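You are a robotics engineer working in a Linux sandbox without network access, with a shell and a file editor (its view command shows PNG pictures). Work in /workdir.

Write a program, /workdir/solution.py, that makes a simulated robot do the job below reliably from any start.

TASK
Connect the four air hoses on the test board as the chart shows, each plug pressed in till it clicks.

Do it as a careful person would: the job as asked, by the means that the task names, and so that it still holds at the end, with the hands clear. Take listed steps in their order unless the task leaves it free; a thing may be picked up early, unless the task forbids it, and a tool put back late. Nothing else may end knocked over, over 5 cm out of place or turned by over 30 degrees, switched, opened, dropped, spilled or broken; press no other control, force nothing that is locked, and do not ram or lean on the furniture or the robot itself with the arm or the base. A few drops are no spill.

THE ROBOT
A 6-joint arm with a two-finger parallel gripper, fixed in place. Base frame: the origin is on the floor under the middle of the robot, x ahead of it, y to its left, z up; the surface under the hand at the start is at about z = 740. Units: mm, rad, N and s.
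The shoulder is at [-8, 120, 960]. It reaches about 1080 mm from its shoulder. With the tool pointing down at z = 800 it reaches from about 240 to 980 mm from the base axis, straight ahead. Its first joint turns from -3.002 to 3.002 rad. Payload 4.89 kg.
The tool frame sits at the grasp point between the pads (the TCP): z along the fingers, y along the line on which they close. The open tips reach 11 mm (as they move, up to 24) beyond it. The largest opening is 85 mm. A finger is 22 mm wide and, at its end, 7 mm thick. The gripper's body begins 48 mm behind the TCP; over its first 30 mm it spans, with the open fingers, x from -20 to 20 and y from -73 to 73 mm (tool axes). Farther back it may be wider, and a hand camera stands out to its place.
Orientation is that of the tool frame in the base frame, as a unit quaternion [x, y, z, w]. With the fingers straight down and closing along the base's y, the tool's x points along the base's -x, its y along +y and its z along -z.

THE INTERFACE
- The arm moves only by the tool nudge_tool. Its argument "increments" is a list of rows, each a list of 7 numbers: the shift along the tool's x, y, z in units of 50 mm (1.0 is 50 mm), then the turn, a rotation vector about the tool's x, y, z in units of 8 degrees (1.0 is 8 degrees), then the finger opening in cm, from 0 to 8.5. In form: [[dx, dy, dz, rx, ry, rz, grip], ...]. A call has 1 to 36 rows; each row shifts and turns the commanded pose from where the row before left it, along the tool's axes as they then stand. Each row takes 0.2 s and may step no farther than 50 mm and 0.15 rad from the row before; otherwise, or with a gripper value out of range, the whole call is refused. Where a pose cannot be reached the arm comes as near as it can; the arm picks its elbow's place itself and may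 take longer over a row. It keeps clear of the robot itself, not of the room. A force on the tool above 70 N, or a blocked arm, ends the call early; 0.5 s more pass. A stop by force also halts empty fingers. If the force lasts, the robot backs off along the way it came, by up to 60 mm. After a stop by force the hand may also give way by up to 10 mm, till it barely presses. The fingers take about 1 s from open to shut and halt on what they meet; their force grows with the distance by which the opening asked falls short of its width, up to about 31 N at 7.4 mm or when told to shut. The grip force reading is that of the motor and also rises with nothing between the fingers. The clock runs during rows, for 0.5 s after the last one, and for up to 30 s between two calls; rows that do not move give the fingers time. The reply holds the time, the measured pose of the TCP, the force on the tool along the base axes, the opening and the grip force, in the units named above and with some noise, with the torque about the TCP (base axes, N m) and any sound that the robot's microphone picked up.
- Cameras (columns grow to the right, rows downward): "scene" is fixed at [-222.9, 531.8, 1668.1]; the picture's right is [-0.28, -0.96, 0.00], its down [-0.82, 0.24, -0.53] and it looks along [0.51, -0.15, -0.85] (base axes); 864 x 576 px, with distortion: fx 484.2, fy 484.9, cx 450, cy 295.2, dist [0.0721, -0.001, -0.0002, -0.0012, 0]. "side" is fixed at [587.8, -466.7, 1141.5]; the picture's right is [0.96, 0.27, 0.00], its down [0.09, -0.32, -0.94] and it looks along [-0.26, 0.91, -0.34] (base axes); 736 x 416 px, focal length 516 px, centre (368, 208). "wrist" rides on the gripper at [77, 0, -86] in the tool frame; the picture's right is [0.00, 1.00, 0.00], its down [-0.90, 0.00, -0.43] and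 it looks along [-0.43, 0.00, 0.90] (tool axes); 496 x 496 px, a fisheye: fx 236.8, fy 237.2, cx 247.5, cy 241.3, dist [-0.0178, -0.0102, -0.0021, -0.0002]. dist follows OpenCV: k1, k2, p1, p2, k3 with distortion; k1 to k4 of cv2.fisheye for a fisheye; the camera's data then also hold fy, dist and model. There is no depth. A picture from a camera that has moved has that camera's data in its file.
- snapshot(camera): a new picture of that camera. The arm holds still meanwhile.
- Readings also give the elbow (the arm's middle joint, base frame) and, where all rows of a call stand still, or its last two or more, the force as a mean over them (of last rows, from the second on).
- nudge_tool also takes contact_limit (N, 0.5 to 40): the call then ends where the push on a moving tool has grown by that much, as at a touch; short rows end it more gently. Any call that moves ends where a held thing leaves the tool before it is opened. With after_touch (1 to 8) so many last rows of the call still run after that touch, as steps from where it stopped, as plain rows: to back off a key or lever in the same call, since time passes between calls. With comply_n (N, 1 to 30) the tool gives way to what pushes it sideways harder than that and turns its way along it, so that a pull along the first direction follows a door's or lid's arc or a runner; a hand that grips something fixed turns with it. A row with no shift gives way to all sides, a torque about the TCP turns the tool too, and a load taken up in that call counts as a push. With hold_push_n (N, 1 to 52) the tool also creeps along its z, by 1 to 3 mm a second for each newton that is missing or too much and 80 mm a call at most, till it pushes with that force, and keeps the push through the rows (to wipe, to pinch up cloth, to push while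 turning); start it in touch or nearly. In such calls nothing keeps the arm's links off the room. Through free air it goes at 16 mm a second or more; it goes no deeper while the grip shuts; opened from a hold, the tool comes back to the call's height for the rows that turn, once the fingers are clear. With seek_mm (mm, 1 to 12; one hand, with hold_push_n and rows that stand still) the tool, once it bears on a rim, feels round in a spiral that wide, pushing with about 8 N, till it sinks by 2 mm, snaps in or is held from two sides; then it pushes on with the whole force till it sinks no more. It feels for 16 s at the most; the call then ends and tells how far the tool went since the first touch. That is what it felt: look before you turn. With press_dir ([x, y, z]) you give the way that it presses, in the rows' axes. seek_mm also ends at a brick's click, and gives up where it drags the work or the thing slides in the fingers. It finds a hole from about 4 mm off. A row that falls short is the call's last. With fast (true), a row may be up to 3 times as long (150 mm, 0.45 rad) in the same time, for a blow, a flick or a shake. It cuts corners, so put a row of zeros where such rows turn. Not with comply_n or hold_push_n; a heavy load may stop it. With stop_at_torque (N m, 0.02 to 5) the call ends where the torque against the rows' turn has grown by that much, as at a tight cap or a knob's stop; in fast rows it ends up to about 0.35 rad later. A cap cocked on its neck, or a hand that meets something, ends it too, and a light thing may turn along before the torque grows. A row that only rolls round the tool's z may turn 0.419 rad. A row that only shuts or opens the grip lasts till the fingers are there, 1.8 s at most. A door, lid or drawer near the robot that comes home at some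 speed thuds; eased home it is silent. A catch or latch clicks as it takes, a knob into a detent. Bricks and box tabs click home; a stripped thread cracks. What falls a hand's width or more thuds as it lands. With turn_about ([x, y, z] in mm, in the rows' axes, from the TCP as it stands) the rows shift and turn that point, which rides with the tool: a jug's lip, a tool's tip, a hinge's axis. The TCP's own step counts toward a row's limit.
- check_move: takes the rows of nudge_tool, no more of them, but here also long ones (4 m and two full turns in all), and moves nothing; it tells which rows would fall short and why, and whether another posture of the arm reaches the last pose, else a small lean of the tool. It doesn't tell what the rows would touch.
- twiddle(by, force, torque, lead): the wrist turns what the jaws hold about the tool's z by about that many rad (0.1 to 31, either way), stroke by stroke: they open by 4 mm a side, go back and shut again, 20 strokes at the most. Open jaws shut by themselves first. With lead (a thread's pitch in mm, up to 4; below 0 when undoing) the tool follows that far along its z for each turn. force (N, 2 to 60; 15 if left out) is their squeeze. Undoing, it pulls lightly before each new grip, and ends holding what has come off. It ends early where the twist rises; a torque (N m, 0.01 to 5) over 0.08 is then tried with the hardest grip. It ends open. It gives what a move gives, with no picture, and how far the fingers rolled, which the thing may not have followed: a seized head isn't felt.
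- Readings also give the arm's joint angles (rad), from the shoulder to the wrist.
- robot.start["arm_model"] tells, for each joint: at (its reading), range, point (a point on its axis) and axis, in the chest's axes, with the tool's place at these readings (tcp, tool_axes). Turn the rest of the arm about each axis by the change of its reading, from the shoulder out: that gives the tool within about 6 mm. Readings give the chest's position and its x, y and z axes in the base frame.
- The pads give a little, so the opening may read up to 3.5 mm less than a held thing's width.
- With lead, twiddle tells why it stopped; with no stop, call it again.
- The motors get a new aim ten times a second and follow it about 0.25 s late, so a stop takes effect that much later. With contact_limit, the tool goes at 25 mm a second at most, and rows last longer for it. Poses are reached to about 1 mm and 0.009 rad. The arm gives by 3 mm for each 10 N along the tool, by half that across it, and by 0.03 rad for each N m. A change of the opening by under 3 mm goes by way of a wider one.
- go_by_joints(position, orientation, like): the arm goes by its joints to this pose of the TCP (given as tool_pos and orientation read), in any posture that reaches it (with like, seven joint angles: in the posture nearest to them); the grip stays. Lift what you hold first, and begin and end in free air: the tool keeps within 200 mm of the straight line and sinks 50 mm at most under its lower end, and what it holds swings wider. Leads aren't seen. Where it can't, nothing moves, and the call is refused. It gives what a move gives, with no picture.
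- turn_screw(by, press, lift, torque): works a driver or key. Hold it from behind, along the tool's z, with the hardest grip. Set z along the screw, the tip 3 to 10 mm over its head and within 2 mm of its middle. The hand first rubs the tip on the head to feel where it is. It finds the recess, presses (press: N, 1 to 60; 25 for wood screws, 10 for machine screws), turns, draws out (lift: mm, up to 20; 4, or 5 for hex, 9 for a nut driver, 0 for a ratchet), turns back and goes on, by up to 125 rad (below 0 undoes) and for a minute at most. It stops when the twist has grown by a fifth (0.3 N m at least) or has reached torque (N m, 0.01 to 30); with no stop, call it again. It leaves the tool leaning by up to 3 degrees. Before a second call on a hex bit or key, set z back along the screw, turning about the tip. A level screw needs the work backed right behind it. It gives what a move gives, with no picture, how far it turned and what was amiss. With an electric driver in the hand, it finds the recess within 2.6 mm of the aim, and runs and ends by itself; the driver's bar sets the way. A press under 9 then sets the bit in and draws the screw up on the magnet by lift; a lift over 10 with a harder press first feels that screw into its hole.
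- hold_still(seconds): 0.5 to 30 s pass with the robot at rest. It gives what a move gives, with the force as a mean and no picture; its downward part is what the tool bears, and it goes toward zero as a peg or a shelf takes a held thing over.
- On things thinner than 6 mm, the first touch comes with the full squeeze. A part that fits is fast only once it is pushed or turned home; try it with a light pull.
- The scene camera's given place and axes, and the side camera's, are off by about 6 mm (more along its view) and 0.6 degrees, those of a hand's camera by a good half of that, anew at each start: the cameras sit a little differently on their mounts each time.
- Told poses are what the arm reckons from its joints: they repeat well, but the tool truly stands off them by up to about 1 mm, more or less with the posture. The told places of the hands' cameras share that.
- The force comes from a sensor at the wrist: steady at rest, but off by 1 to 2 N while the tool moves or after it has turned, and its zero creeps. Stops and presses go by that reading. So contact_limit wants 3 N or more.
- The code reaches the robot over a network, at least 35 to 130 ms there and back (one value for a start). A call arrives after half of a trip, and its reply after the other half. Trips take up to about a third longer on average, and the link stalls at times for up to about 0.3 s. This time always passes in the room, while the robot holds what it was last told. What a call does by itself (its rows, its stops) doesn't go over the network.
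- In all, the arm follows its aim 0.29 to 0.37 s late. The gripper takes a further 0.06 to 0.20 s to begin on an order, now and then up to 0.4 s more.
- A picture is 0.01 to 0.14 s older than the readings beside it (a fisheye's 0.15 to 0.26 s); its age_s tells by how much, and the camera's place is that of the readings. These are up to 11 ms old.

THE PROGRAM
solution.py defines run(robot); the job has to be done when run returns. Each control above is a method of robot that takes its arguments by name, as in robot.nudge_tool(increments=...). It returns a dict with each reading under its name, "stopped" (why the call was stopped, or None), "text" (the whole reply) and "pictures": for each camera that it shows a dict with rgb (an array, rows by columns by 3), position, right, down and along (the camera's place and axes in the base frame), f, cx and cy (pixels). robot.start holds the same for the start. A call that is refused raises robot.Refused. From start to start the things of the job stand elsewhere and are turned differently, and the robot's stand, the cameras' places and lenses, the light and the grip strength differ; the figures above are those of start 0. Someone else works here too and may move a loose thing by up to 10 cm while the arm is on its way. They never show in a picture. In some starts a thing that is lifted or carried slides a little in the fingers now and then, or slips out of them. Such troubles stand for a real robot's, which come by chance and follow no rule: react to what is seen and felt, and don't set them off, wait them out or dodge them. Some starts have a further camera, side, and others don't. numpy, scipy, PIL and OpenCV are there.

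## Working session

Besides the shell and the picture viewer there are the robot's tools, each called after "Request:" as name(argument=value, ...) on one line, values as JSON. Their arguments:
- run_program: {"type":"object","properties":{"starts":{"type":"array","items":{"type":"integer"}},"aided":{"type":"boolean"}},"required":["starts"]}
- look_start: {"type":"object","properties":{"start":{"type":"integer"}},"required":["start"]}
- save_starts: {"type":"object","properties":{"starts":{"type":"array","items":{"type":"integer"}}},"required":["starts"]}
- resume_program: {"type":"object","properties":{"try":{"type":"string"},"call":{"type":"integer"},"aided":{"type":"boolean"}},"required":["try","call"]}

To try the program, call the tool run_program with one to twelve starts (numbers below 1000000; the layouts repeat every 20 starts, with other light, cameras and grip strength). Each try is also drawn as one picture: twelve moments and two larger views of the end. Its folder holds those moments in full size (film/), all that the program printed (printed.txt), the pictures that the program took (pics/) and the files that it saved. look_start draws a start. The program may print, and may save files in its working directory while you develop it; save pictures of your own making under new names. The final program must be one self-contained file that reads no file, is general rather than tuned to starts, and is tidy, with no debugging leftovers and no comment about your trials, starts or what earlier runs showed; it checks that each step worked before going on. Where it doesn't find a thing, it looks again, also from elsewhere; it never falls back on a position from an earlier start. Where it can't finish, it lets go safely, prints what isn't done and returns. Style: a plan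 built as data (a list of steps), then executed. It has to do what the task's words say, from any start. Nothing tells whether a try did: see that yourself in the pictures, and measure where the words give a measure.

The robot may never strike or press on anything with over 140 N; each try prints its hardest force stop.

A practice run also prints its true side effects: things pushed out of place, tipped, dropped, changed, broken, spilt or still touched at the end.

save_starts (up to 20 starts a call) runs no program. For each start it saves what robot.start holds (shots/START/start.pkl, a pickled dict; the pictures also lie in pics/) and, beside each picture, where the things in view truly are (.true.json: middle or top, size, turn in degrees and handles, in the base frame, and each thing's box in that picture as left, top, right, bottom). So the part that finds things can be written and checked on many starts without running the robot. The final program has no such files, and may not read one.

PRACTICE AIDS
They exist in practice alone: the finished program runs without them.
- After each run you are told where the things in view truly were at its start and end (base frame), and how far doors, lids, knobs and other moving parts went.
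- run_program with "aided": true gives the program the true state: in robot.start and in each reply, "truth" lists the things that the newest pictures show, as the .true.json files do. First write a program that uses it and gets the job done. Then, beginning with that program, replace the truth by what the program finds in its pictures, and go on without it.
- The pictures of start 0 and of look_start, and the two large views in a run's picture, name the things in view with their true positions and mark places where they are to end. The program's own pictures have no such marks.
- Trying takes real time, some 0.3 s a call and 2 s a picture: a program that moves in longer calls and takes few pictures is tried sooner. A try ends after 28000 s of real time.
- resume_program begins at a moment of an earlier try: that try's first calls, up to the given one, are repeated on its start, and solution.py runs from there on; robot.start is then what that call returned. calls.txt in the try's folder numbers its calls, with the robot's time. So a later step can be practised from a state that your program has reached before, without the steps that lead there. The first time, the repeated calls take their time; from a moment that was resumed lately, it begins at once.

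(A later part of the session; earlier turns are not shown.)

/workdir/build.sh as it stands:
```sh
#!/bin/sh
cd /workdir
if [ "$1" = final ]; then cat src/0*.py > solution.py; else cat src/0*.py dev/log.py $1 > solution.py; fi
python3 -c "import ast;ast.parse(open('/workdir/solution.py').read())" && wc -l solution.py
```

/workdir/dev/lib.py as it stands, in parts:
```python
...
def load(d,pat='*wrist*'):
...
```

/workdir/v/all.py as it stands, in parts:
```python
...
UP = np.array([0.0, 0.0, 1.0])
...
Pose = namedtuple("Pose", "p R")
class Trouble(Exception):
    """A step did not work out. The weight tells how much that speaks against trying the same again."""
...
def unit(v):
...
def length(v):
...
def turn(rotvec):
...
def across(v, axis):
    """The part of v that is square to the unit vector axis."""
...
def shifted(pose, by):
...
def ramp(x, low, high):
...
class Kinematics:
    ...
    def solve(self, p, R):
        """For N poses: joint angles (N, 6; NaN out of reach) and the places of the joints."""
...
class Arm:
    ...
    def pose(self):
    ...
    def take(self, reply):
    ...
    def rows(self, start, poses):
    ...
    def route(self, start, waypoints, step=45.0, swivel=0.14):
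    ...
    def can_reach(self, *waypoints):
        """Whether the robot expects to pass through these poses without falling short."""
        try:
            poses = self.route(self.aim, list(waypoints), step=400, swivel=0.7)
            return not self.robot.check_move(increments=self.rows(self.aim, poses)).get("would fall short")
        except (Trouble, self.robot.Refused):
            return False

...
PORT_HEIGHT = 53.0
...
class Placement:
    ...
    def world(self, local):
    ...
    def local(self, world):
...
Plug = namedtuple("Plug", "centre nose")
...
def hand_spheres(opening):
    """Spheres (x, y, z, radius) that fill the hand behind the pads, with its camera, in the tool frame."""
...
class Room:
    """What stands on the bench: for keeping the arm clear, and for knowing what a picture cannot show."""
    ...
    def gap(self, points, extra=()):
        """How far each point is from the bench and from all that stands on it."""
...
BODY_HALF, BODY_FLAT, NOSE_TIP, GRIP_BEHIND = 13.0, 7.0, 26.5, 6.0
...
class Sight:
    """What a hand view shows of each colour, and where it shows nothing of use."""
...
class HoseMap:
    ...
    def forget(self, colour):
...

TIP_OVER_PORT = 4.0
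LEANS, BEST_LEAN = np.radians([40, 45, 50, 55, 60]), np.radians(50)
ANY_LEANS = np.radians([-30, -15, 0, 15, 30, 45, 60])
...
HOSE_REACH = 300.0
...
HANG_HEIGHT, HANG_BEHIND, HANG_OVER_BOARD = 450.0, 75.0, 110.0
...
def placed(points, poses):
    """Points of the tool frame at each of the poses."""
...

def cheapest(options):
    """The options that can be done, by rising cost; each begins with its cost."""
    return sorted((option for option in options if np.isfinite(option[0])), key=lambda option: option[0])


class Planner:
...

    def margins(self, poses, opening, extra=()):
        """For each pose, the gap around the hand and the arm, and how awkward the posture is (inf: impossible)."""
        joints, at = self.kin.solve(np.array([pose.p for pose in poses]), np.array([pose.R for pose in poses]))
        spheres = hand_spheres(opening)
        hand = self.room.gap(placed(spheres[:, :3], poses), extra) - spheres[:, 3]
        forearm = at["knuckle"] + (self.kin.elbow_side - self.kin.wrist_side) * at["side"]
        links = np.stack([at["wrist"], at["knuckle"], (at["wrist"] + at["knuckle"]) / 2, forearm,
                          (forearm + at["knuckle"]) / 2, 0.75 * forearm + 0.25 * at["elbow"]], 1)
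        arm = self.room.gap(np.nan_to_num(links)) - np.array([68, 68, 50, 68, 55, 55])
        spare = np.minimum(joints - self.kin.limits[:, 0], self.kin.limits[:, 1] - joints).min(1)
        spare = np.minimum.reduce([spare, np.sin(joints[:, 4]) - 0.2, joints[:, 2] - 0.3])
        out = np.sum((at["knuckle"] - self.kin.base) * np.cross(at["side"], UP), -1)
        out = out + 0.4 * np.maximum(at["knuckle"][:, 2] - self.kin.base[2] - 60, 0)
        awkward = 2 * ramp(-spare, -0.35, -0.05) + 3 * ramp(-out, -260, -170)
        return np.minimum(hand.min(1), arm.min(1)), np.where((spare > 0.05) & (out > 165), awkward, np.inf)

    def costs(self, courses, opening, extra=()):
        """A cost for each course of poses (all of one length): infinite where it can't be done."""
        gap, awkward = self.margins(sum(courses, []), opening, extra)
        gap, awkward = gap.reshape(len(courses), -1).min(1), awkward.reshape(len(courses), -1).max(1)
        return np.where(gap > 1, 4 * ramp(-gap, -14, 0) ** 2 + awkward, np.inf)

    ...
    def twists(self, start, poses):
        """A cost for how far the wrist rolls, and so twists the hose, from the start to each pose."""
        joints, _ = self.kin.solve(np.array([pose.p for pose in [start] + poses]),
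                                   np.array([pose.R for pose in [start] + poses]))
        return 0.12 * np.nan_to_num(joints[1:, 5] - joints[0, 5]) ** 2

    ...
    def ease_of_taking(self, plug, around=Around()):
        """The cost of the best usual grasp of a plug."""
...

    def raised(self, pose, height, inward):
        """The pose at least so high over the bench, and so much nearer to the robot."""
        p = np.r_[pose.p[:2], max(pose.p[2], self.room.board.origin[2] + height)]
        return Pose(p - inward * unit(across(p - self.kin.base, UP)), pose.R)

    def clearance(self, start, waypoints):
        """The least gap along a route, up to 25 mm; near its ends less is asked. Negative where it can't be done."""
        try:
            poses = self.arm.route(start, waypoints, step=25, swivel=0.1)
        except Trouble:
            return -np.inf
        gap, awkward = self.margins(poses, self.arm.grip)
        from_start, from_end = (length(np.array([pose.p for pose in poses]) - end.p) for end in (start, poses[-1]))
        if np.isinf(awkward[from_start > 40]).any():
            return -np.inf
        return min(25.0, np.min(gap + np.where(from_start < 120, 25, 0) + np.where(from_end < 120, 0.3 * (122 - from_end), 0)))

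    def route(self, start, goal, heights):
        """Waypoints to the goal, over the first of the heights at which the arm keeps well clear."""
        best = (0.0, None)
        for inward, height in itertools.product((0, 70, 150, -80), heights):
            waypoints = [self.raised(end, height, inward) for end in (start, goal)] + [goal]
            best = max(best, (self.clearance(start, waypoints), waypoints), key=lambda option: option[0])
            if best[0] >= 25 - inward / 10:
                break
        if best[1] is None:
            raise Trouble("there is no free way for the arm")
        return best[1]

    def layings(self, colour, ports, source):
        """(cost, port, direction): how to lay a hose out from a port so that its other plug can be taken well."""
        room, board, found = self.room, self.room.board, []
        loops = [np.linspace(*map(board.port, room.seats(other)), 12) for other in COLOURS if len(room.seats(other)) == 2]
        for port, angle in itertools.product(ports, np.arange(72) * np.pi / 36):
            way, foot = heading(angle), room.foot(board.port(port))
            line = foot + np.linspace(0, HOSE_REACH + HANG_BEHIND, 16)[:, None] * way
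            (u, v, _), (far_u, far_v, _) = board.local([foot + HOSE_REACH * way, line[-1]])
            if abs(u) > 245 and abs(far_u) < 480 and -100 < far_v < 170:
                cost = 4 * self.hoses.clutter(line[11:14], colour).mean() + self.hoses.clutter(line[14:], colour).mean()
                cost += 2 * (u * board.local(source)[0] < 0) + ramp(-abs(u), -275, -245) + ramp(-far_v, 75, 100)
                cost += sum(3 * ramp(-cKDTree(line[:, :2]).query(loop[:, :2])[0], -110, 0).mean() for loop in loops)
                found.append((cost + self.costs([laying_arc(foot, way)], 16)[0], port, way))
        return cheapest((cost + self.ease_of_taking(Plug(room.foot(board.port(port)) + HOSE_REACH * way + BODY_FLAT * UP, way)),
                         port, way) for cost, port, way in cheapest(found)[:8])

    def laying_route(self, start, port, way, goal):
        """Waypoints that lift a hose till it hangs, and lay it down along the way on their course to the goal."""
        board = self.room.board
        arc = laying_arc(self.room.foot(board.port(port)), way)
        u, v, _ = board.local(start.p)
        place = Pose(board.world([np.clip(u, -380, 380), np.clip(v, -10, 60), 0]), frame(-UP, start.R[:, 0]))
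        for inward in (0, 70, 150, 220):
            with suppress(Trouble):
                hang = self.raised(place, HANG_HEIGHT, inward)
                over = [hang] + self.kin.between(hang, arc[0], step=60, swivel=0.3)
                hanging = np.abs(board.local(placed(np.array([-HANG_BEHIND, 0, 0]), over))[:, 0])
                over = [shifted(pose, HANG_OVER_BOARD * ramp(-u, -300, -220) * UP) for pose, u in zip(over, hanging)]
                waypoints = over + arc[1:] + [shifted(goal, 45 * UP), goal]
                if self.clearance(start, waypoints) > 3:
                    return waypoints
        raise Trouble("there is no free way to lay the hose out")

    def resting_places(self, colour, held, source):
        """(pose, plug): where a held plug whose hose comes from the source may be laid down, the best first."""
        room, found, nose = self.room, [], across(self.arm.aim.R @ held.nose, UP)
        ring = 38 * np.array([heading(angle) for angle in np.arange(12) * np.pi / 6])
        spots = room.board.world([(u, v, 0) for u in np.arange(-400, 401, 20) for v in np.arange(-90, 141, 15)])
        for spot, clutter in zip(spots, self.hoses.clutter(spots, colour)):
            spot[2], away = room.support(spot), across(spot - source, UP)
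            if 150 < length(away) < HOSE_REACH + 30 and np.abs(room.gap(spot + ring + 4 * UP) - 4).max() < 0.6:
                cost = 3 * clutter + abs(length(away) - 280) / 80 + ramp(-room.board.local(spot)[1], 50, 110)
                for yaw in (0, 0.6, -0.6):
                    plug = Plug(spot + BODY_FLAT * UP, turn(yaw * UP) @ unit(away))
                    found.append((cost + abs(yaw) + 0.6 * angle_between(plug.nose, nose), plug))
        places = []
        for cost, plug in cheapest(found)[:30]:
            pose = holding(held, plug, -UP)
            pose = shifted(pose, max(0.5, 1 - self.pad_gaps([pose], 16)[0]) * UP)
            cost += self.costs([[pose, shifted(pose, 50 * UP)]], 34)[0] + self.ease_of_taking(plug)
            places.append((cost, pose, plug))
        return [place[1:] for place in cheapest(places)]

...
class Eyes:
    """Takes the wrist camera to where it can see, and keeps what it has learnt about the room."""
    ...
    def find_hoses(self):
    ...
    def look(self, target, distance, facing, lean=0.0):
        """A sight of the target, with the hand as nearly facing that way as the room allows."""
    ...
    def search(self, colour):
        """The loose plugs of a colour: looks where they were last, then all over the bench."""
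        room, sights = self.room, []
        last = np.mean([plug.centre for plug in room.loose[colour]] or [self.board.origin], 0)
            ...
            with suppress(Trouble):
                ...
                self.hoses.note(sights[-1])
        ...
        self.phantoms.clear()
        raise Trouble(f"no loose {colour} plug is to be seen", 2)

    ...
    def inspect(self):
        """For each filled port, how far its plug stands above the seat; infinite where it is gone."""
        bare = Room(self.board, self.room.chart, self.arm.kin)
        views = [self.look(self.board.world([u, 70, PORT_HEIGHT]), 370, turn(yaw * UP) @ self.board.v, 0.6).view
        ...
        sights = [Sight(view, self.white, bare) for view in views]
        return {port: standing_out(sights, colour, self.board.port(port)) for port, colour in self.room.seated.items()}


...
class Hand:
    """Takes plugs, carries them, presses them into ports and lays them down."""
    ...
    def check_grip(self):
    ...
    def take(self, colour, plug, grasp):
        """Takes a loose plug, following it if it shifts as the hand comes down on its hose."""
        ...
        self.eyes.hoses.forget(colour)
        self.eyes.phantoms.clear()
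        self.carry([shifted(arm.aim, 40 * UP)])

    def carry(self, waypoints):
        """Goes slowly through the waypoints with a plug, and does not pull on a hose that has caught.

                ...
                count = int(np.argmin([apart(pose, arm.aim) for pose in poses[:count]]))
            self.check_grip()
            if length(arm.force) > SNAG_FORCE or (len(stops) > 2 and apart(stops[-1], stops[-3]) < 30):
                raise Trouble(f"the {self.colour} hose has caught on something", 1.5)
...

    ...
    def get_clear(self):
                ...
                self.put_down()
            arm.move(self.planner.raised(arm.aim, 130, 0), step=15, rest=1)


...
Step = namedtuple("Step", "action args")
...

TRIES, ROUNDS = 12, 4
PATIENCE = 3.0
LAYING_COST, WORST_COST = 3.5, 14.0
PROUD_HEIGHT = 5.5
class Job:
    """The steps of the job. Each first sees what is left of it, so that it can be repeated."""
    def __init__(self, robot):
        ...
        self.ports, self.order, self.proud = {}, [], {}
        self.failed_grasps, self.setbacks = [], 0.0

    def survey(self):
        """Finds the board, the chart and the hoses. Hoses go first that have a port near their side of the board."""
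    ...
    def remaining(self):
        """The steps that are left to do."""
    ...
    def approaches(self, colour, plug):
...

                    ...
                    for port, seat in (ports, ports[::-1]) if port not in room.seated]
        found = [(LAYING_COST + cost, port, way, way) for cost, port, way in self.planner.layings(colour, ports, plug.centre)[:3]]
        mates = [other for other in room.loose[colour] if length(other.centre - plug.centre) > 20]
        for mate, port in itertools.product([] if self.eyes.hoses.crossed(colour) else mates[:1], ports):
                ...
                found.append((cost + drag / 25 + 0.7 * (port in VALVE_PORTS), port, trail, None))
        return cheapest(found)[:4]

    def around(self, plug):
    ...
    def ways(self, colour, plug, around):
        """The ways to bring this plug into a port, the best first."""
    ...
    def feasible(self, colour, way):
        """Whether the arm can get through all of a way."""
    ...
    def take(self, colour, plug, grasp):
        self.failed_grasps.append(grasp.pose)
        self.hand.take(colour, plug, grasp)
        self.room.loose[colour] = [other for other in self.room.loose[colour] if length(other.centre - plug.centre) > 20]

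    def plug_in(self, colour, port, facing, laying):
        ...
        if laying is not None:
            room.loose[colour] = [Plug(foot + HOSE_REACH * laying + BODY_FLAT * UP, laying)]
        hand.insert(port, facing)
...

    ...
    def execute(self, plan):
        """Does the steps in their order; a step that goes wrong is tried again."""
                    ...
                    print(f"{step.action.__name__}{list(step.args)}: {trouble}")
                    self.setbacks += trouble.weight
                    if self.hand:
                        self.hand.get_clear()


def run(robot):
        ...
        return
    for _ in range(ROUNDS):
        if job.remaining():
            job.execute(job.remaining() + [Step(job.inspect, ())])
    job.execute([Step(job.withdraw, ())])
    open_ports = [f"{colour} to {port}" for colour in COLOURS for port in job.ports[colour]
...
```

View /workdir/v/m.png

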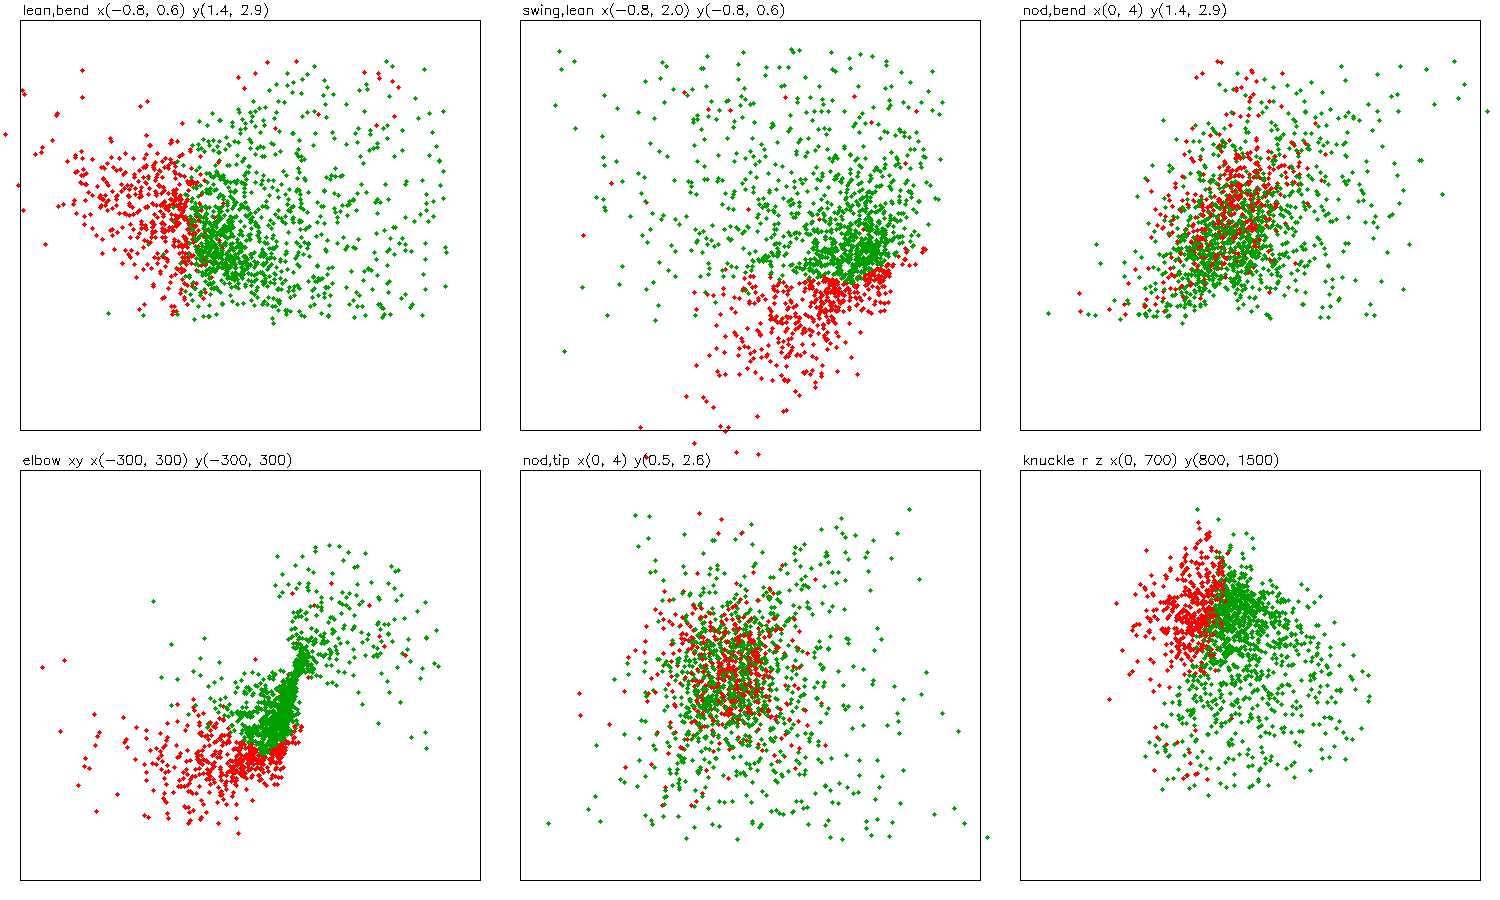

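```bash
cd /workdir && python3 - <<'EOF'
import numpy as np
np.set_printoptions(precision=2,suppress=True,linewidth=200)
S=np.load('v/probe.npy'); bad=S[:,6]>0
m=bad&(S[:,1]>-0.2)
X=S[m]; X=X[np.argsort(X[:,2])]
for x in X: print(x[:6], 'tcp',x[16:19].round(), 'r %.0f'%np.hypot(x[16]-60,x[17]),'wrist r %.0f z %.0f'%(np.hypot(x[10]-60,x[11]),x[12]))
print((~bad&(S[:,2]>2.45)).sum())
EOF
```

```text
[ 1.66 -0.18  1.99  2.03  2.08 -0.97] tcp [   4.  445. 1099.] r 449 wrist r 424 z 1305
[ 1.67 -0.18  2.06  1.55  2.07 -1.12] tcp [   9.  317. 1024.] r 321 wrist r 413 z 1225
[ 1.65 -0.19  2.1   1.56  2.38 -0.61] tcp [  74.  330. 1058.] r 330 wrist r 406 z 1217
[ 1.55 -0.18  2.23  2.5   1.29 -0.28] tcp [-131.  467. 1032.] r 505 wrist r 386 z 1241
[ 1.55 -0.19  2.38  2.43  1.59  0.3 ] tcp [-61. 396. 940.] r 414 wrist r 361 z 1175
[-0.03 -0.02  2.5   1.5   1.52  1.31] tcp [151. 143. 858.] r 170 wrist r 317 z 993
[1.61 0.29 2.51 1.83 1.64 1.  ] tcp [-62. 103. 780.] r 159 wrist r 336 z 916
[ 1.24  0.34  2.55  1.91  1.94 -1.61] tcp [ 51. 119. 772.] r 119 wrist r 325 z 899
[ 1.55  0.11  2.56  1.8   1.84 -0.59] tcp [ -8. 114. 807.] r 133 wrist r 321 z 958
[ 1.29 -0.12  2.65  1.89  2.02 -1.01] tcp [ 66. 126. 826.] r 126 wrist r 287 z 1000
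[0.2  0.35 2.65 1.93 1.5  2.57] tcp [ 64. 156. 768.] r 156 wrist r 281 z 883
[ 0.82  0.33  2.68  2.05  1.55 -2.4 ] tcp [ -6. 132. 752.] r 147 wrist r 282 z 891
[0.34 0.29 2.69 1.97 1.98 0.74] tcp [ 95.  52. 778.] r 63 wrist r 274 z 895
[-0.41 -0.14  2.69  1.54  0.9  -2.3 ] tcp [221. 239. 870.] r 289 wrist r 252 z 970
[ 1.02 -0.08  2.7   1.59  0.94  0.83] tcp [-153.  181.  858.] r 280 wrist r 250 z 958
[0.48 0.29 2.71 2.28 2.11 1.2 ] tcp [160.  64. 756.] r 118 wrist r 287 z 914
[1.34 0.25 2.71 2.02 1.43 1.38] tcp [-93.  80. 764.] r 172 wrist r 271 z 906
[ 0.59 -0.05  2.74  1.76  2.34  1.39] tcp [136.   9. 848.] r 76 wrist r 247 z 950
[-0.24  0.04  2.75  1.72  1.49 -0.16] tcp [ 86. 151. 813.] r 153 wrist r 242 z 929
87
```

```bash
cd /workdir && cat > dev/ed.py <<'EOF'
def sub(f,a,b):
    import glob
    f=glob.glob('/workdir/src/0%s*'%f)[0] if str(f).isdigit() else '/workdir/'+f
    s=open(f).read(); assert s.count(a)==1,(f,a,s.count(a))
    open(f,'w').write(s.replace(a,b))
def between(f,a,b,new):
    import glob
    f=glob.glob('/workdir/src/0%s*'%f)[0] if str(f).isdigit() else '/workdir/'+f
    s=open(f).read(); assert s.count(a)==1,(f,a,s.count(a)); i=s.index(a); j=s.index(b,i+1) if b else len(s)
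    open(f,'w').write(s[:i]+new+s[j:])
EOF
python3 - <<'EOF'
exec(open('/workdir/dev/ed.py').read())
between(7,"        spare = np.minimum.reduce([spare, np.sin","    def costs(",'''        spare = np.minimum.reduce([spare, np.sin(joints[:, 4]) - 0.2, joints[:, 2] - 0.3,
                                   2.5 * (joints[:, 1] - LEAST_LEAN), 2.5 * (MOST_BEND - joints[:, 2])])
        return np.minimum(hand.min(1), arm.min(1)), np.where(spare > 0.05, 2 * ramp(-spare, -0.35, -0.05), np.inf)

''')
sub(7,"TIP_OVER_PORT = 4.0\n","# With the upper arm farther back or the elbow more bent than this, the arm would meet the robot's body.\nLEAST_LEAN, MOST_BEND = -0.19, 2.64\n\nTIP_OVER_PORT = 4.0\n")
sub(7,'''            best = max(best, (self.clearance(start, waypoints), waypoints), key=lambda option: option[0])
''','''            clearance = self.clearance(start, waypoints)
            if clearance > best[0] and (start is not self.arm.aim or self.arm.can_reach(*waypoints)):
                best = (clearance, waypoints)
''')
sub(7,"np.clip(v, -10, 60)","np.clip(v, 20, 60)")
between(2,"        try:\n            poses = self.route(self.aim, list(waypoints), step=400","        except (Trouble",'''        try:
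            routes = (self.route(self.aim, list(waypoints), step, step / 400) for step in (60, 120, 200, 400))
            poses = next((poses for poses in routes if len(poses) <= self.MAX_ROWS), [])
            return not self.robot.check_move(increments=self.rows(self.aim, poses)).get("would fall short")
''')
between(8,"        bare = Room(self.board","        return {port",'''        bare, sights = Room(self.board, self.room.chart, self.arm.kin), []
        for u, yaw in ((-110, -1.2), (-60, 0), (60, 0), (110, 1.2)):
            with suppress(Trouble):
                view = self.look(self.board.world([u, 70, PORT_HEIGHT]), 370, turn(yaw * UP) @ self.board.v, 0.6).view
                sights.append(Sight(view, self.white, bare))
        if len(sights) < 3:
            raise Trouble("the ports cannot be seen from enough sides", 4)
''')
sub(8,'is to be seen", 2)','is to be seen", 4)')
sub(9,"TRIES, ROUNDS = 12, 4\nPATIENCE = 3.0\n","# How much trouble a hose may give before it is laid out anew, and a step before it is left for later.\nPATIENCE, ENDURANCE = 3.0, 8.0\n")
sub(9,'''            self.failed_grasps, self.setbacks = [], 0.0
            for _ in range(TRIES):
''','''            self.failed_grasps, self.setbacks, endured = [], 0.0, 0.0
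            while endured < ENDURANCE:
''')
sub(9,'''                    self.setbacks += trouble.weight
''','''                    self.setbacks, endured = self.setbacks + trouble.weight, endured + trouble.weight
''')
sub(9,'''    for _ in range(ROUNDS):
        if job.remaining():
            job.execute(job.remaining() + [Step(job.inspect, ())])
''','''    left = np.inf
    while 0 < len(job.remaining()) < left:
        left = len(job.remaining())
        job.execute(job.remaining() + [Step(job.inspect, ())])
''')
# track the trailing plug
sub(9,'''            self.check_grip()
            if length(arm.force) > SNAG''','''            self.note_drag()
            self.check_grip()
            if length(arm.force) > SNAG''')
sub(9,'''    def carry(self, waypoints):''','''    def note_drag(self):
        """Reckons where the held hose has drawn its other plug to."""
        hand, loose = self.arm.pose.p, self.room.loose
        foot = self.room.foot(hand) + BODY_FLAT * UP
        reach = np.interp(hand[2] - foot[2], [0, 250, HANG_HEIGHT], [HOSE_REACH + 90, HOSE_REACH, HANG_BEHIND])
        loose[self.colour] = [mate if length(mate.centre - foot) < reach else
                              Plug(foot + reach * unit(mate.centre - foot), unit(mate.centre - foot))
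                              for mate in loose[self.colour]]

    def carry(self, waypoints):''')
sub(9,'''        self.eyes.phantoms.clear()
        self.carry(''','''        self.eyes.phantoms.clear()
        self.room.loose[colour] = [mate for mate in self.room.loose[colour] if length(mate.centre - plug.centre) > 30]
        self.carry(''')
sub(9,'''        self.hand.take(colour, plug, grasp)
        self.room.loose[colour] = [other for other in self.room.loose[colour] if length(other.centre - plug.centre) > 20]
''','''        self.hand.take(colour, plug, grasp)
''')
EOF
cat dev/t9.py
```

```text
exec(open('dev/lib.py').read())
import types
PO={'yellow':('PUSH OUT','B'),'blue':('PUSH IN','A'),'green':('CLAMP OPEN','D'),'red':('CLAMP SHUT','C')}
for d in sorted(glob.glob('runs/007*')+glob.glob('runs/012_start[0247]'),key=lambda s:int(s.split('start')[1])):
    b,vs,white,room,pl=world(d); t0=time.time()
    job=Job.__new__(Job); job.arm=pl.arm; job.room=room; job.planner=pl; job.ports=PO; job.failed_grasps=[]
    e=job.eyes=Eyes(pl.arm); e.board,e.white,e.room,e.hoses,e.planner,e.views=b,white,room,pl.hoses,pl,vs[:8]; e.find_hoses(); job.hand=Hand(pl.arm,e)
    pl.arm.can_reach=lambda *a:True
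    out=[]
    for c in ('yellow','green','red','blue'):
        W=cheapest((w.cost,w,p) for p in room.loose[c] for w in job.ways(c,p,job.around(p))[:12])
        k=next((i for i,(_,w,p) in enumerate(W) if job.feasible(c,w)),None)
        if k is None: out.append('%s NONE(%d,%d)'%(c,len(room.loose[c]),len(W)))
        else:
            _,w,p=W[k]; out.append('%s%s #%d %.1f %s %s'%(c[0],'X'*int(pl.hoses.crossed(c)),k,w.cost,w.port[-4:],'direct' if w.laying is None else b.local(b.port(w.port)+300*w.laying)[:2].round()))
        for port in PO[c]: room.seated[port]=c
        room.loose[c]=[]; pl.hoses.forget(c)
    print(d[14:],' | '.join(out),'%.0fs'%(time.time()-t0))
```

```bash
cd /workdir && python3 - <<'EOF'
exec(open('/workdir/dev/ed.py').read())
sub(7,'''"""Waypoints to the goal, over the first of the heights at which the arm keeps well clear."""''','''"""Waypoints to the goal, over the first of the heights at which the arm keeps well clear.

        A route that begins where the arm is now is checked with the robot too.
        """''')
EOF
./build.sh && timeout 550 python3 dev/t9.py
```

```text
1748 solution.py
0 y #0 0.9  OUT direct | g #0 1.0 OPEN direct | r #0 8.1 C [-269.   26.] | b #0 7.2 A [-389.  -26.] 15s
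1 y #0 1.0  OUT direct | g #0 1.0 OPEN direct | red NONE(2,24) | b #0 6.8 H IN [-375.  142.] 17s
2 y #0 1.9  OUT direct | g #0 1.4 OPEN direct | r #0 7.0 C [-265.  -52.] | b #0 7.2 A [-390.    0.] 15s
3 y #0 3.4  OUT direct | g #0 4.9 OPEN direct | r #0 8.9 C [-265.  -52.] | b #0 8.8 A [-390.   -0.] 13s
4 y #0 2.1  OUT direct | g #0 0.8 OPEN direct | r #0 7.8 C [-269.   26.] | b #0 7.1 A [-389.  -26.] 13s
5 yX #0 7.1  OUT [-416.  -30.] | gX #0 6.7 OPEN [305. -51.] | r #0 8.4 C [-265.   52.] | b #0 6.9 H IN [-375.  142.] 12s
6 yX #0 4.0 B [-302.  127.] | gX #0 5.6 OPEN [321. -30.] | r #0 7.0 C [-265.  -52.] | b #0 7.3 A [-390.   -0.] 13s
7 y #0 1.3  OUT direct | g #0 1.0 OPEN direct | red NONE(2,0) | b #0 7.3 H IN [-321.  -30.] 13s
8 y #0 0.8  OUT direct | g #0 1.4 OPEN direct | red NONE(2,24) | b #0 7.2 A [-390.   -0.] 18s
9 yX #0 4.4  OUT [-416.  -30.] | gX #0 4.3 OPEN [321. -30.] | r #0 2.8 C direct | b #0 7.2 A [-389.  -26.] 15s
12 y #0 0.8  OUT direct | g #0 1.7 OPEN direct | r #0 7.0 C [-265.  -52.] | b #0 7.2 A [-390.   -0.] 15s
14 yX #0 8.1  OUT [-416.  -30.] | g #0 0.9 OPEN direct | r #0 8.6 C [-265.   52.] | b #0 6.9 H IN [-375.  142.] 15s
16 yX #0 7.6  OUT [-416.  -30.] | g #0 4.7 OPEN direct | red NONE(2,24) | b #0 6.8 H IN [-375.  142.] 16s
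19 yX #0 4.3 B [-302.  127.] | g #0 1.1 OPEN direct | r #0 6.8 C [-265.  -52.] | b #2 7.7 A [-390.   -0.] 14s
```

```bash
cd /workdir && cat > dev/t13.py <<'EOF'
exec(open('dev/lib.py').read())
PO={'yellow':('PUSH OUT','B'),'blue':('PUSH IN','A'),'green':('CLAMP OPEN','D'),'red':('CLAMP SHUT','C')}
for d in sys.argv[1:]:
    b,vs,white,room,pl=world(d); t0=time.time()
    job=Job.__new__(Job); job.arm=pl.arm; job.room=room; job.planner=pl; job.ports=PO; job.failed_grasps=[]
    e=job.eyes=Eyes(pl.arm); e.board,e.white,e.room,e.hoses,e.planner,e.views=b,white,room,pl.hoses,pl,vs[:8]; e.find_hoses(); job.hand=Hand(pl.arm,e)
    pl.arm.can_reach=lambda *a:True
    for c in ('yellow','green'):
        for port in PO[c]: room.seated[port]=c
        room.loose[c]=[]; pl.hoses.forget(c)
    c='red'; print(d,'base',b.local(pl.kin.base),[b.local(p.centre).round() for p in room.loose[c]])
    W=cheapest((w.cost,w,p) for p in room.loose[c] for w in job.ways(c,p,job.around(p))[:12])
    for _,w,p in W[:2]:
        lifted=shifted(w.grasp.pose,40*UP)
        print(w.cost,w.port,b.local(w.grasp.pose.p),np.degrees(w.grasp.lean),b.local(b.origin+w.laying*100),b.local(b.origin+w.facing*100))
        _c=pl.clearance
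        def cl(start,wp):
            r=_c(start,wp)
            try:
                poses=pl.arm.route(start,wp,25,0.1); gap,awk=pl.margins(poses,34); j,_=pl.kin.solve(np.array([p.p for p in poses]),np.array([p.R for p in poses]))
                k=np.argmax(awk) if np.isinf(awk).any() else np.argmin(gap[6:-8])+6
                print('   ',r,k,len(poses),b.local(poses[k].p),j[k],gap[k])
            except Trouble as t: print('   ',t,[b.local(p.p).round() for p in wp if np.isnan(pl.kin.solve(p.p[None],p.R[None])[0]).any()])
            return r
        pl.clearance=cl; job.feasible(c,w); pl.clearance=_c
EOF
python3 dev/t13.py runs/007_start1 runs/007_start8 runs/007_start16
```

```text
runs/007_start1 base [  12.93 -387.78  220.17] [array([-379.,    5.,    8.]), array([-436.,  -13.,    8.])]
10.217732939814516 CLAMP SHUT [-441.14    3.     25.71] 50.0 [ 81.92 -57.35   0.  ] [ 96.6  -25.87   0.  ]
    25.0 16 25 [-441.14    3.    256.19] [1.34 0.78 0.89 0.8  1.37 0.16] 254.8527715791372
    -inf 32 88 [-95.8    2.13 560.  ] [ 0.72 -0.18  1.32  1.14  1.57  0.52] 480.50164794921875
    -inf 26 86 [-178.16  -30.33  560.  ] [ 0.94 -0.17  1.32  1.14  1.57  0.36] 492.6227722167969
    -inf 16 84 [-285.1   -82.96  430.61] [ 1.23 -0.18  1.65  1.42  1.56  0.14] 411.14837646484375
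    -inf 16 82 [-268.07 -111.48  432.55] [ 1.21 -0.19  1.63  1.28  1.53  0.1 ] 412.8283386230469
10.234369047590057 CLAMP SHUT [-384.06   20.79   25.46] 50.0 [ 81.92 -57.35   0.  ] [ 96.6  -25.87   0.  ]
    25.0 16 25 [-384.06   20.79  256.16] [1.26 0.71 1.   0.83 1.43 0.11] 240.650146484375
    -inf 32 88 [-95.8    2.63 560.  ] [ 0.72 -0.17  1.32  1.14  1.57  0.52] 480.5061340332031
    -inf 25 85 [-178.2   -29.74  560.  ] [ 0.94 -0.17  1.31  1.14  1.57  0.37] 492.6173400878906
    -inf 15 83 [-282.38  -80.97  430.2 ] [ 1.23 -0.17  1.65  1.42  1.56  0.14] 409.48699951171875
    -inf 16 82 [-257.32 -107.58  433.19] [ 1.18 -0.2   1.64  1.27  1.54  0.09] 408.9039001464844
runs/007_start8 base [ -37.34 -537.64  220.28] [array([-413.,   21.,    8.]), array([-472.,   11.,    8.])]
8.143387816542706 C [-413.62   37.57   26.43] 45.0 [-98.47 -17.41   0.  ] [-42.3   90.61   0.  ]
    a pose is out of reach [array([-414.,   38.,  280.])]
    a pose is out of reach [array([-414.,   38.,  330.])]
    a pose is out of reach [array([-414.,   38.,  400.])]
    a pose is out of reach [array([-414.,   38.,  480.])]
    -inf 0 39 [ 276.48 -255.64  279.88] [-0.38 -0.18  2.05  1.88  1.57 -0.38] 289.3435083407293
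    -inf 0 37 [ 276.48 -255.64  279.88] [-0.38 -0.18  2.05  1.88  1.57 -0.38] 289.3435083407293
    -inf 0 39 [ 259.13 -271.24  279.92] [-0.4  -0.24  2.1   1.86  1.57 -0.4 ] 289.3840356844793
    -inf 0 42 [ 263.46 -267.34  292.41] [-0.39 -0.23  2.06  1.83  1.57 -0.39] 301.8739038485418
    -inf 0 47 [ 267.8  -263.44  299.9 ] [-0.39 -0.22  2.03  1.81  1.57 -0.39] 309.3637720126043
    a pose is out of reach [array([-375.,  -21.,  480.])]
    -inf 0 37 [ 259.13 -271.24  279.88] [-0.4  -0.24  2.1   1.86  1.57 -0.4 ] 289.3435083407293
    -inf 0 36 [ 259.13 -271.24  279.88] [-0.4  -0.24  2.1   1.86  1.57 -0.4 ] 289.3435083407293
    -inf 0 41 [ 260.54 -269.96  279.9 ] [-0.4  -0.23  2.09  1.86  1.57 -0.4 ] 289.3609643954168
    -inf 0 43 [ 260.54 -269.96  287.04] [-0.4  -0.24  2.08  1.84  1.57 -0.4 ] 296.5037866610418
    -inf 0 46 [ 262.53 -268.17  294.89] [-0.39 -0.24  2.06  1.82  1.57 -0.39] 304.3587671297918
    -inf 0 52 [ 266.34 -264.75  298.07] [-0.39 -0.23  2.04  1.82  1.57 -0.39] 307.5363794344793
    -inf 0 38 [ 257.89 -272.35  279.88] [-0.4  -0.24  2.1   1.86  1.57 -0.4 ] 289.3435083407293
    -inf 0 37 [ 257.89 -272.35  279.88] [-0.4  -0.24  2.1   1.86  1.57 -0.4 ] 289.3435083407293
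    a pose is out of reach [array([-457.,  105.,  280.])]
    a pose is out of reach [array([-457.,  105.,  330.])]
    a pose is out of reach [array([-457.,  105.,  400.])]
    a pose is out of reach [array([-457.,  105.,  480.])]
    a pose is out of reach [array([-457.,  105.,  220.])]
    a pose is out of reach [array([-457.,  105.,  170.])]
8.205593377294424 C [-413.62   37.57   26.43] 45.0 [-99.62   8.67   0.  ] [-42.3   90.61   0.  ]
    a pose is out of reach [array([-414.,   38.,  280.])]
    a pose is out of reach [array([-414.,   38.,  330.])]
    a pose is out of reach [array([-414.,   38.,  400.])]
    a pose is out of reach [array([-414.,   38.,  480.])]
    -inf 0 39 [ 276.48 -255.64  279.88] [-0.38 -0.18  2.05  1.88  1.57 -0.38] 289.3435083407293
    -inf 0 37 [ 276.48 -255.64  279.88] [-0.38 -0.18  2.05  1.88  1.57 -0.38] 289.3435083407293
    -inf 0 39 [ 259.13 -271.24  279.92] [-0.4  -0.24  2.1   1.86  1.57 -0.4 ] 289.3840356844793
    -inf 0 42 [ 263.46 -267.34  292.41] [-0.39 -0.23  2.06  1.83  1.57 -0.39] 301.8739038485418
    -inf 0 47 [ 267.8  -263.44  299.9 ] [-0.39 -0.22  2.03  1.81  1.57 -0.39] 309.3637720126043
    a pose is out of reach [array([-375.,  -21.,  480.])]
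    -inf 0 37 [ 259.13 -271.24  279.88] [-0.4  -0.24  2.1   1.86  1.57 -0.4 ] 289.3435083407293
    -inf 0 36 [ 259.13 -271.24  279.88] [-0.4  -0.24  2.1   1.86  1.57 -0.4 ] 289.3435083407293
    -inf 0 41 [ 260.54 -269.96  279.9 ] [-0.4  -0.23  2.09  1.86  1.57 -0.4 ] 289.3609643954168
    -inf 0 43 [ 260.54 -269.96  287.04] [-0.4  -0.24  2.08  1.84  1.57 -0.4 ] 296.5037866610418
    -inf 0 46 [ 262.53 -268.17  294.89] [-0.39 -0.24  2.06  1.82  1.57 -0.39] 304.3587671297918
    -inf 0 52 [ 266.34 -264.75  298.07] [-0.39 -0.23  2.04  1.82  1.57 -0.39] 307.5363794344793
    -inf 0 38 [ 257.89 -272.35  279.88] [-0.4  -0.24  2.1   1.86  1.57 -0.4 ] 289.3435083407293
    -inf 0 37 [ 257.89 -272.35  279.88] [-0.4  -0.24  2.1   1.86  1.57 -0.4 ] 289.3435083407293
    a pose is out of reach [array([-457.,  105.,  280.])]
    a pose is out of reach [array([-457.,  105.,  330.])]
    a pose is out of reach [array([-457.,  105.,  400.])]
    a pose is out of reach [array([-457.,  105.,  480.])]
    a pose is out of reach [array([-457.,  105.,  220.])]
    a pose is out of reach [array([-457.,  105.,  170.])]
runs/007_start16 base [ 112.72 -387.15  220.34] [array([-350.,  -87.,    7.]), array([-395.,  -51.,    7.])]
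10.38614468483812 CLAMP SHUT [-385.01  -37.3    25.08] 50.0 [ 76.66 -64.21   0.  ] [ 90.67 -42.19   0.  ]
    25.0 6 26 [-147.37   -1.06  280.  ] [ 0.93 -0.02  1.9   1.69  1.29  0.81] 210.45372009277344
    -inf 35 86 [-27.15 -11.96 560.  ] [ 0.8  -0.19  1.33  1.14  1.57  1.41] 479.5214538574219
    -inf 30 84 [-84.03 -33.27 560.  ] [ 0.95 -0.18  1.32  1.14  1.57  1.38] 482.1697998046875
    -inf 27 84 [-135.19  -70.71  560.  ] [ 1.11 -0.18  1.32  1.14  1.57  1.31] 492.54364013671875
    -inf 22 82 [-191.91 -118.03  560.  ] [ 1.3  -0.17  1.31  1.14  1.57  1.23] 511.54925537109375
10.395545103127283 CLAMP SHUT [-385.01  -37.3    25.08] 50.0 [ 76.66 -64.21   0.  ] [ 81.96 -57.29   0.  ]
    25.0 6 26 [-147.37   -1.06  280.  ] [ 0.93 -0.02  1.9   1.69  1.29  0.81] 210.45372009277344
    -inf 35 86 [-27.15 -11.96 560.  ] [ 0.8  -0.19  1.33  1.14  1.57  1.41] 479.5214538574219
    -inf 30 84 [-84.03 -33.27 560.  ] [ 0.95 -0.18  1.32  1.14  1.57  1.38] 482.1697998046875
    -inf 27 84 [-135.19  -70.71  560.  ] [ 1.11 -0.18  1.32  1.14  1.57  1.31] 492.54364013671875
    -inf 22 82 [-191.91 -118.03  560.  ] [ 1.3  -0.17  1.31  1.14  1.57  1.23] 511.54925537109375
```

```bash
cd /workdir && python3 - <<'EOF'
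exec(open('/workdir/dev/ed.py').read())
between(7,"    def margins(self","    def costs(",'''    def posture(self, poses):
        return self.kin.solve(np.array([pose.p for pose in poses]), np.array([pose.R for pose in poses]))

    def awkwardness(self, poses):
        """For each pose, from 0 to 2, how near the joints are to their limits; infinite where they can't do it."""
        joints, limits = self.posture(poses)[0], self.kin.limits
        spare = np.minimum.reduce([*(joints - limits[:, 0]).T, *(limits[:, 1] - joints).T, np.sin(joints[:, 4]) - 0.2,
                                   joints[:, 2] - 0.3, 2.5 * (joints[:, 1] - LEAST_LEAN), 2.5 * (MOST_BEND - joints[:, 2])])
        return np.where(spare > 0.05, 2 * ramp(-spare, -0.35, -0.05), np.inf)

    def gaps(self, poses, opening, extra=()):
        """For each pose, the gap around the hand and the arm."""
        at, spheres = self.posture(poses)[1], hand_spheres(opening)
        hand = self.room.gap(placed(spheres[:, :3], poses), extra) - spheres[:, 3]
        forearm = at["knuckle"] + (self.kin.elbow_side - self.kin.wrist_side) * at["side"]
        links = np.stack([at["wrist"], at["knuckle"], (at["wrist"] + at["knuckle"]) / 2, forearm,
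                          (forearm + at["knuckle"]) / 2, 0.75 * forearm + 0.25 * at["elbow"]], 1)
        arm = self.room.gap(np.nan_to_num(links)) - np.array([68, 68, 50, 68, 55, 55])
        return np.minimum(hand.min(1), arm.min(1))

''')
sub(7,'''        gap, awkward = self.margins(sum(courses, []), opening, extra)
        gap, awkward = gap.reshape(len(courses), -1).min(1), awkward.reshape(len(courses), -1).max(1)
''','''        poses = sum(courses, [])
        gap = self.gaps(poses, opening, extra).reshape(len(courses), -1).min(1)
        awkward = self.awkwardness(poses).reshape(len(courses), -1).max(1)
''')
sub(7,'''        joints, _ = self.kin.solve(np.array([pose.p for pose in [start] + poses]),
                                   np.array([pose.R for pose in [start] + poses]))
''','''        joints = self.posture([start] + poses)[0]
''')
between(7,"    def raised(self","    def clearance(",'''    def raised(self, pose, height):
        """The pose at least so high over the bench, and as much nearer to or farther from the robot as the arm needs."""
        p, shifts = np.r_[pose.p[:2], max(pose.p[2], self.room.board.origin[2] + height)], np.arange(-240, 181, 15)
        poses = [Pose(p + shift * unit(across(p - self.kin.base, UP)), pose.R) for shift in shifts]
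        return poses[np.argmin(10 * np.maximum(self.awkwardness(poses), 1.3) + np.abs(shifts) / 30)]

    def crossing(self, a, b, height):
        """Waypoints from over one pose to over another, bent around the robot where need be."""
        a, b = self.raised(a, height), self.raised(b, height)
        return [a] + [self.raised(pose, height) for pose in self.kin.between(a, b, step=100, swivel=0.55)]

''')
sub(7,'''        gap, awkward = self.margins(poses, self.arm.grip)
''','''        gap, awkward = self.gaps(poses, self.arm.grip), self.awkwardness(poses)
''')
between(7,"        for inward, height in itertools.product((0, 70","        if best[1] is None",'''        for height in heights:
            with suppress(Trouble):
                waypoints = self.crossing(start, goal, height) + [goal]
                clearance = self.clearance(start, waypoints)
                if clearance > best[0] and (start is not self.arm.aim or self.arm.can_reach(*waypoints)):
                    best = (clearance, waypoints)
            if best[0] >= 25:
                break
''')
between(7,"        for inward in (0, 70, 150, 220):","    def resting_places",'''        over = self.crossing(place, arc[0], HANG_HEIGHT)
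        hanging = np.abs(board.local(placed(np.array([-HANG_BEHIND, 0, 0]), over))[:, 0])
        over = [self.raised(pose, HANG_HEIGHT + HANG_OVER_BOARD * ramp(-u, -300, -220)) for pose, u in zip(over, hanging)]
        waypoints = over + arc[1:] + [shifted(goal, 45 * UP), goal]
        if self.clearance(start, waypoints) < 3:
            raise Trouble("there is no free way to lay the hose out")
        return waypoints

''')
sub(7,'''        return cheapest((cost + self.ease_of_taking(Plug(room.foot(board.port(port)) + HOSE_REACH * way + BODY_FLAT * UP, way)),
                         port, way) for cost, port, way in cheapest(found)[:8])
''','''        found = [entry for port in ports for entry in [entry for entry in cheapest(found) if entry[1] == port][:5]]
        return cheapest((cost + self.ease_of_taking(laid_plug(room.foot(board.port(port)), way)), port, way)
                        for cost, port, way in found)
''')
sub(7,'''def cheapest(options):''','''def laid_plug(foot, way):
    """How the free plug lies after its hose has been laid out from a port."""
    return Plug(foot + HOSE_REACH * way + BODY_FLAT * UP, way)


def cheapest(options):''')
sub(9,"[Plug(foot + HOSE_REACH * laying + BODY_FLAT * UP, laying)]","[laid_plug(foot, laying)]")
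sub(9,"self.planner.raised(arm.aim, 130, 0)","self.planner.raised(arm.aim, 130)")
sub(9,'''        found = [(LAYING_COST + cost, port, way, way) for cost, port, way in self.planner.layings(colour, ports, plug.centre)[:3]]
''','''        layings = self.planner.layings(colour, ports, plug.centre)
        found = [(LAYING_COST + cost, port, way, way) for end in ports
                 for cost, port, way in [laying for laying in layings if laying[1] == end][:2]]
''')
sub(9,"        return cheapest(found)[:4]\n","        return cheapest(found)[:5]\n")
EOF
grep -n "margins" src/*.py; ./build.sh && timeout 550 python3 dev/t9.py
```

```text
1766 solution.py
0 y #0 0.9  OUT direct | g #0 1.0 OPEN direct | r #0 8.1 C [-269.   26.] | b #0 6.9 H IN [-375.  142.] 16s
1 y #0 1.0  OUT direct | g #0 1.0 OPEN direct | r #0 10.2 SHUT [416. -30.] | b #0 6.8 H IN [-375.  142.] 12s
2 y #0 1.9  OUT direct | g #0 1.4 OPEN direct | r #0 7.0 C [-265.  -52.] | b #0 6.9 H IN [-374.  116.] 16s
3 y #0 3.4  OUT direct | g #0 4.9 OPEN direct | r #0 8.4 SHUT [400. -51.] | b #0 7.1 H IN [-374.  116.] 15s
4 y #0 2.1  OUT direct | g #0 0.8 OPEN direct | r #0 7.8 C [-269.   26.] | b #0 7.1 A [-389.  -26.] 15s
5 yX #0 7.1  OUT [-416.  -30.] | gX #0 6.7 OPEN [305. -51.] | r #0 8.4 C [-265.   52.] | b #0 6.9 H IN [-375.  142.] 14s
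6 yX #0 4.0 B [-302.  127.] | gX #0 5.6 OPEN [321. -30.] | r #0 7.0 C [-265.  -52.] | b #0 7.1 H IN [-370.   90.] 15s
7 y #0 1.3  OUT direct | g #0 1.0 OPEN direct | red NONE(2,0) | b #0 7.3 H IN [-321.  -30.] 14s
8 y #0 0.8  OUT direct | g #0 1.4 OPEN direct | r #0 8.1 C [-265.  -52.] | b #0 7.0 H IN [-370.   90.] 16s
9 yX #0 4.4  OUT [-416.  -30.] | gX #0 4.3 OPEN [321. -30.] | r #0 2.8 C direct | b #0 7.2 A [-389.  -26.] 16s
12 y #0 0.8  OUT direct | g #0 1.7 OPEN direct | r #0 6.9 SHUT [416. -30.] | b #0 7.0 H IN [-374.  116.] 17s
14 yX #0 8.1  OUT [-416.  -30.] | g #0 0.9 OPEN direct | r #0 8.6 C [-265.   52.] | b #0 6.9 H IN [-375.  142.] 16s
16 yX #0 7.6  OUT [-416.  -30.] | g #0 4.7 OPEN direct | r #0 10.4 SHUT [400. -51.] | b #0 6.8 H IN [-375.  142.] 13s
19 yX #0 4.3 B [-302.  127.] | g #0 1.1 OPEN direct | r #0 6.8 C [-265.  -52.] | b #0 7.1 H IN [-365.   64.] 15s
```

```bash
cd /workdir && cp solution.py dev/sol_018.py
```

```text
(no output)
```

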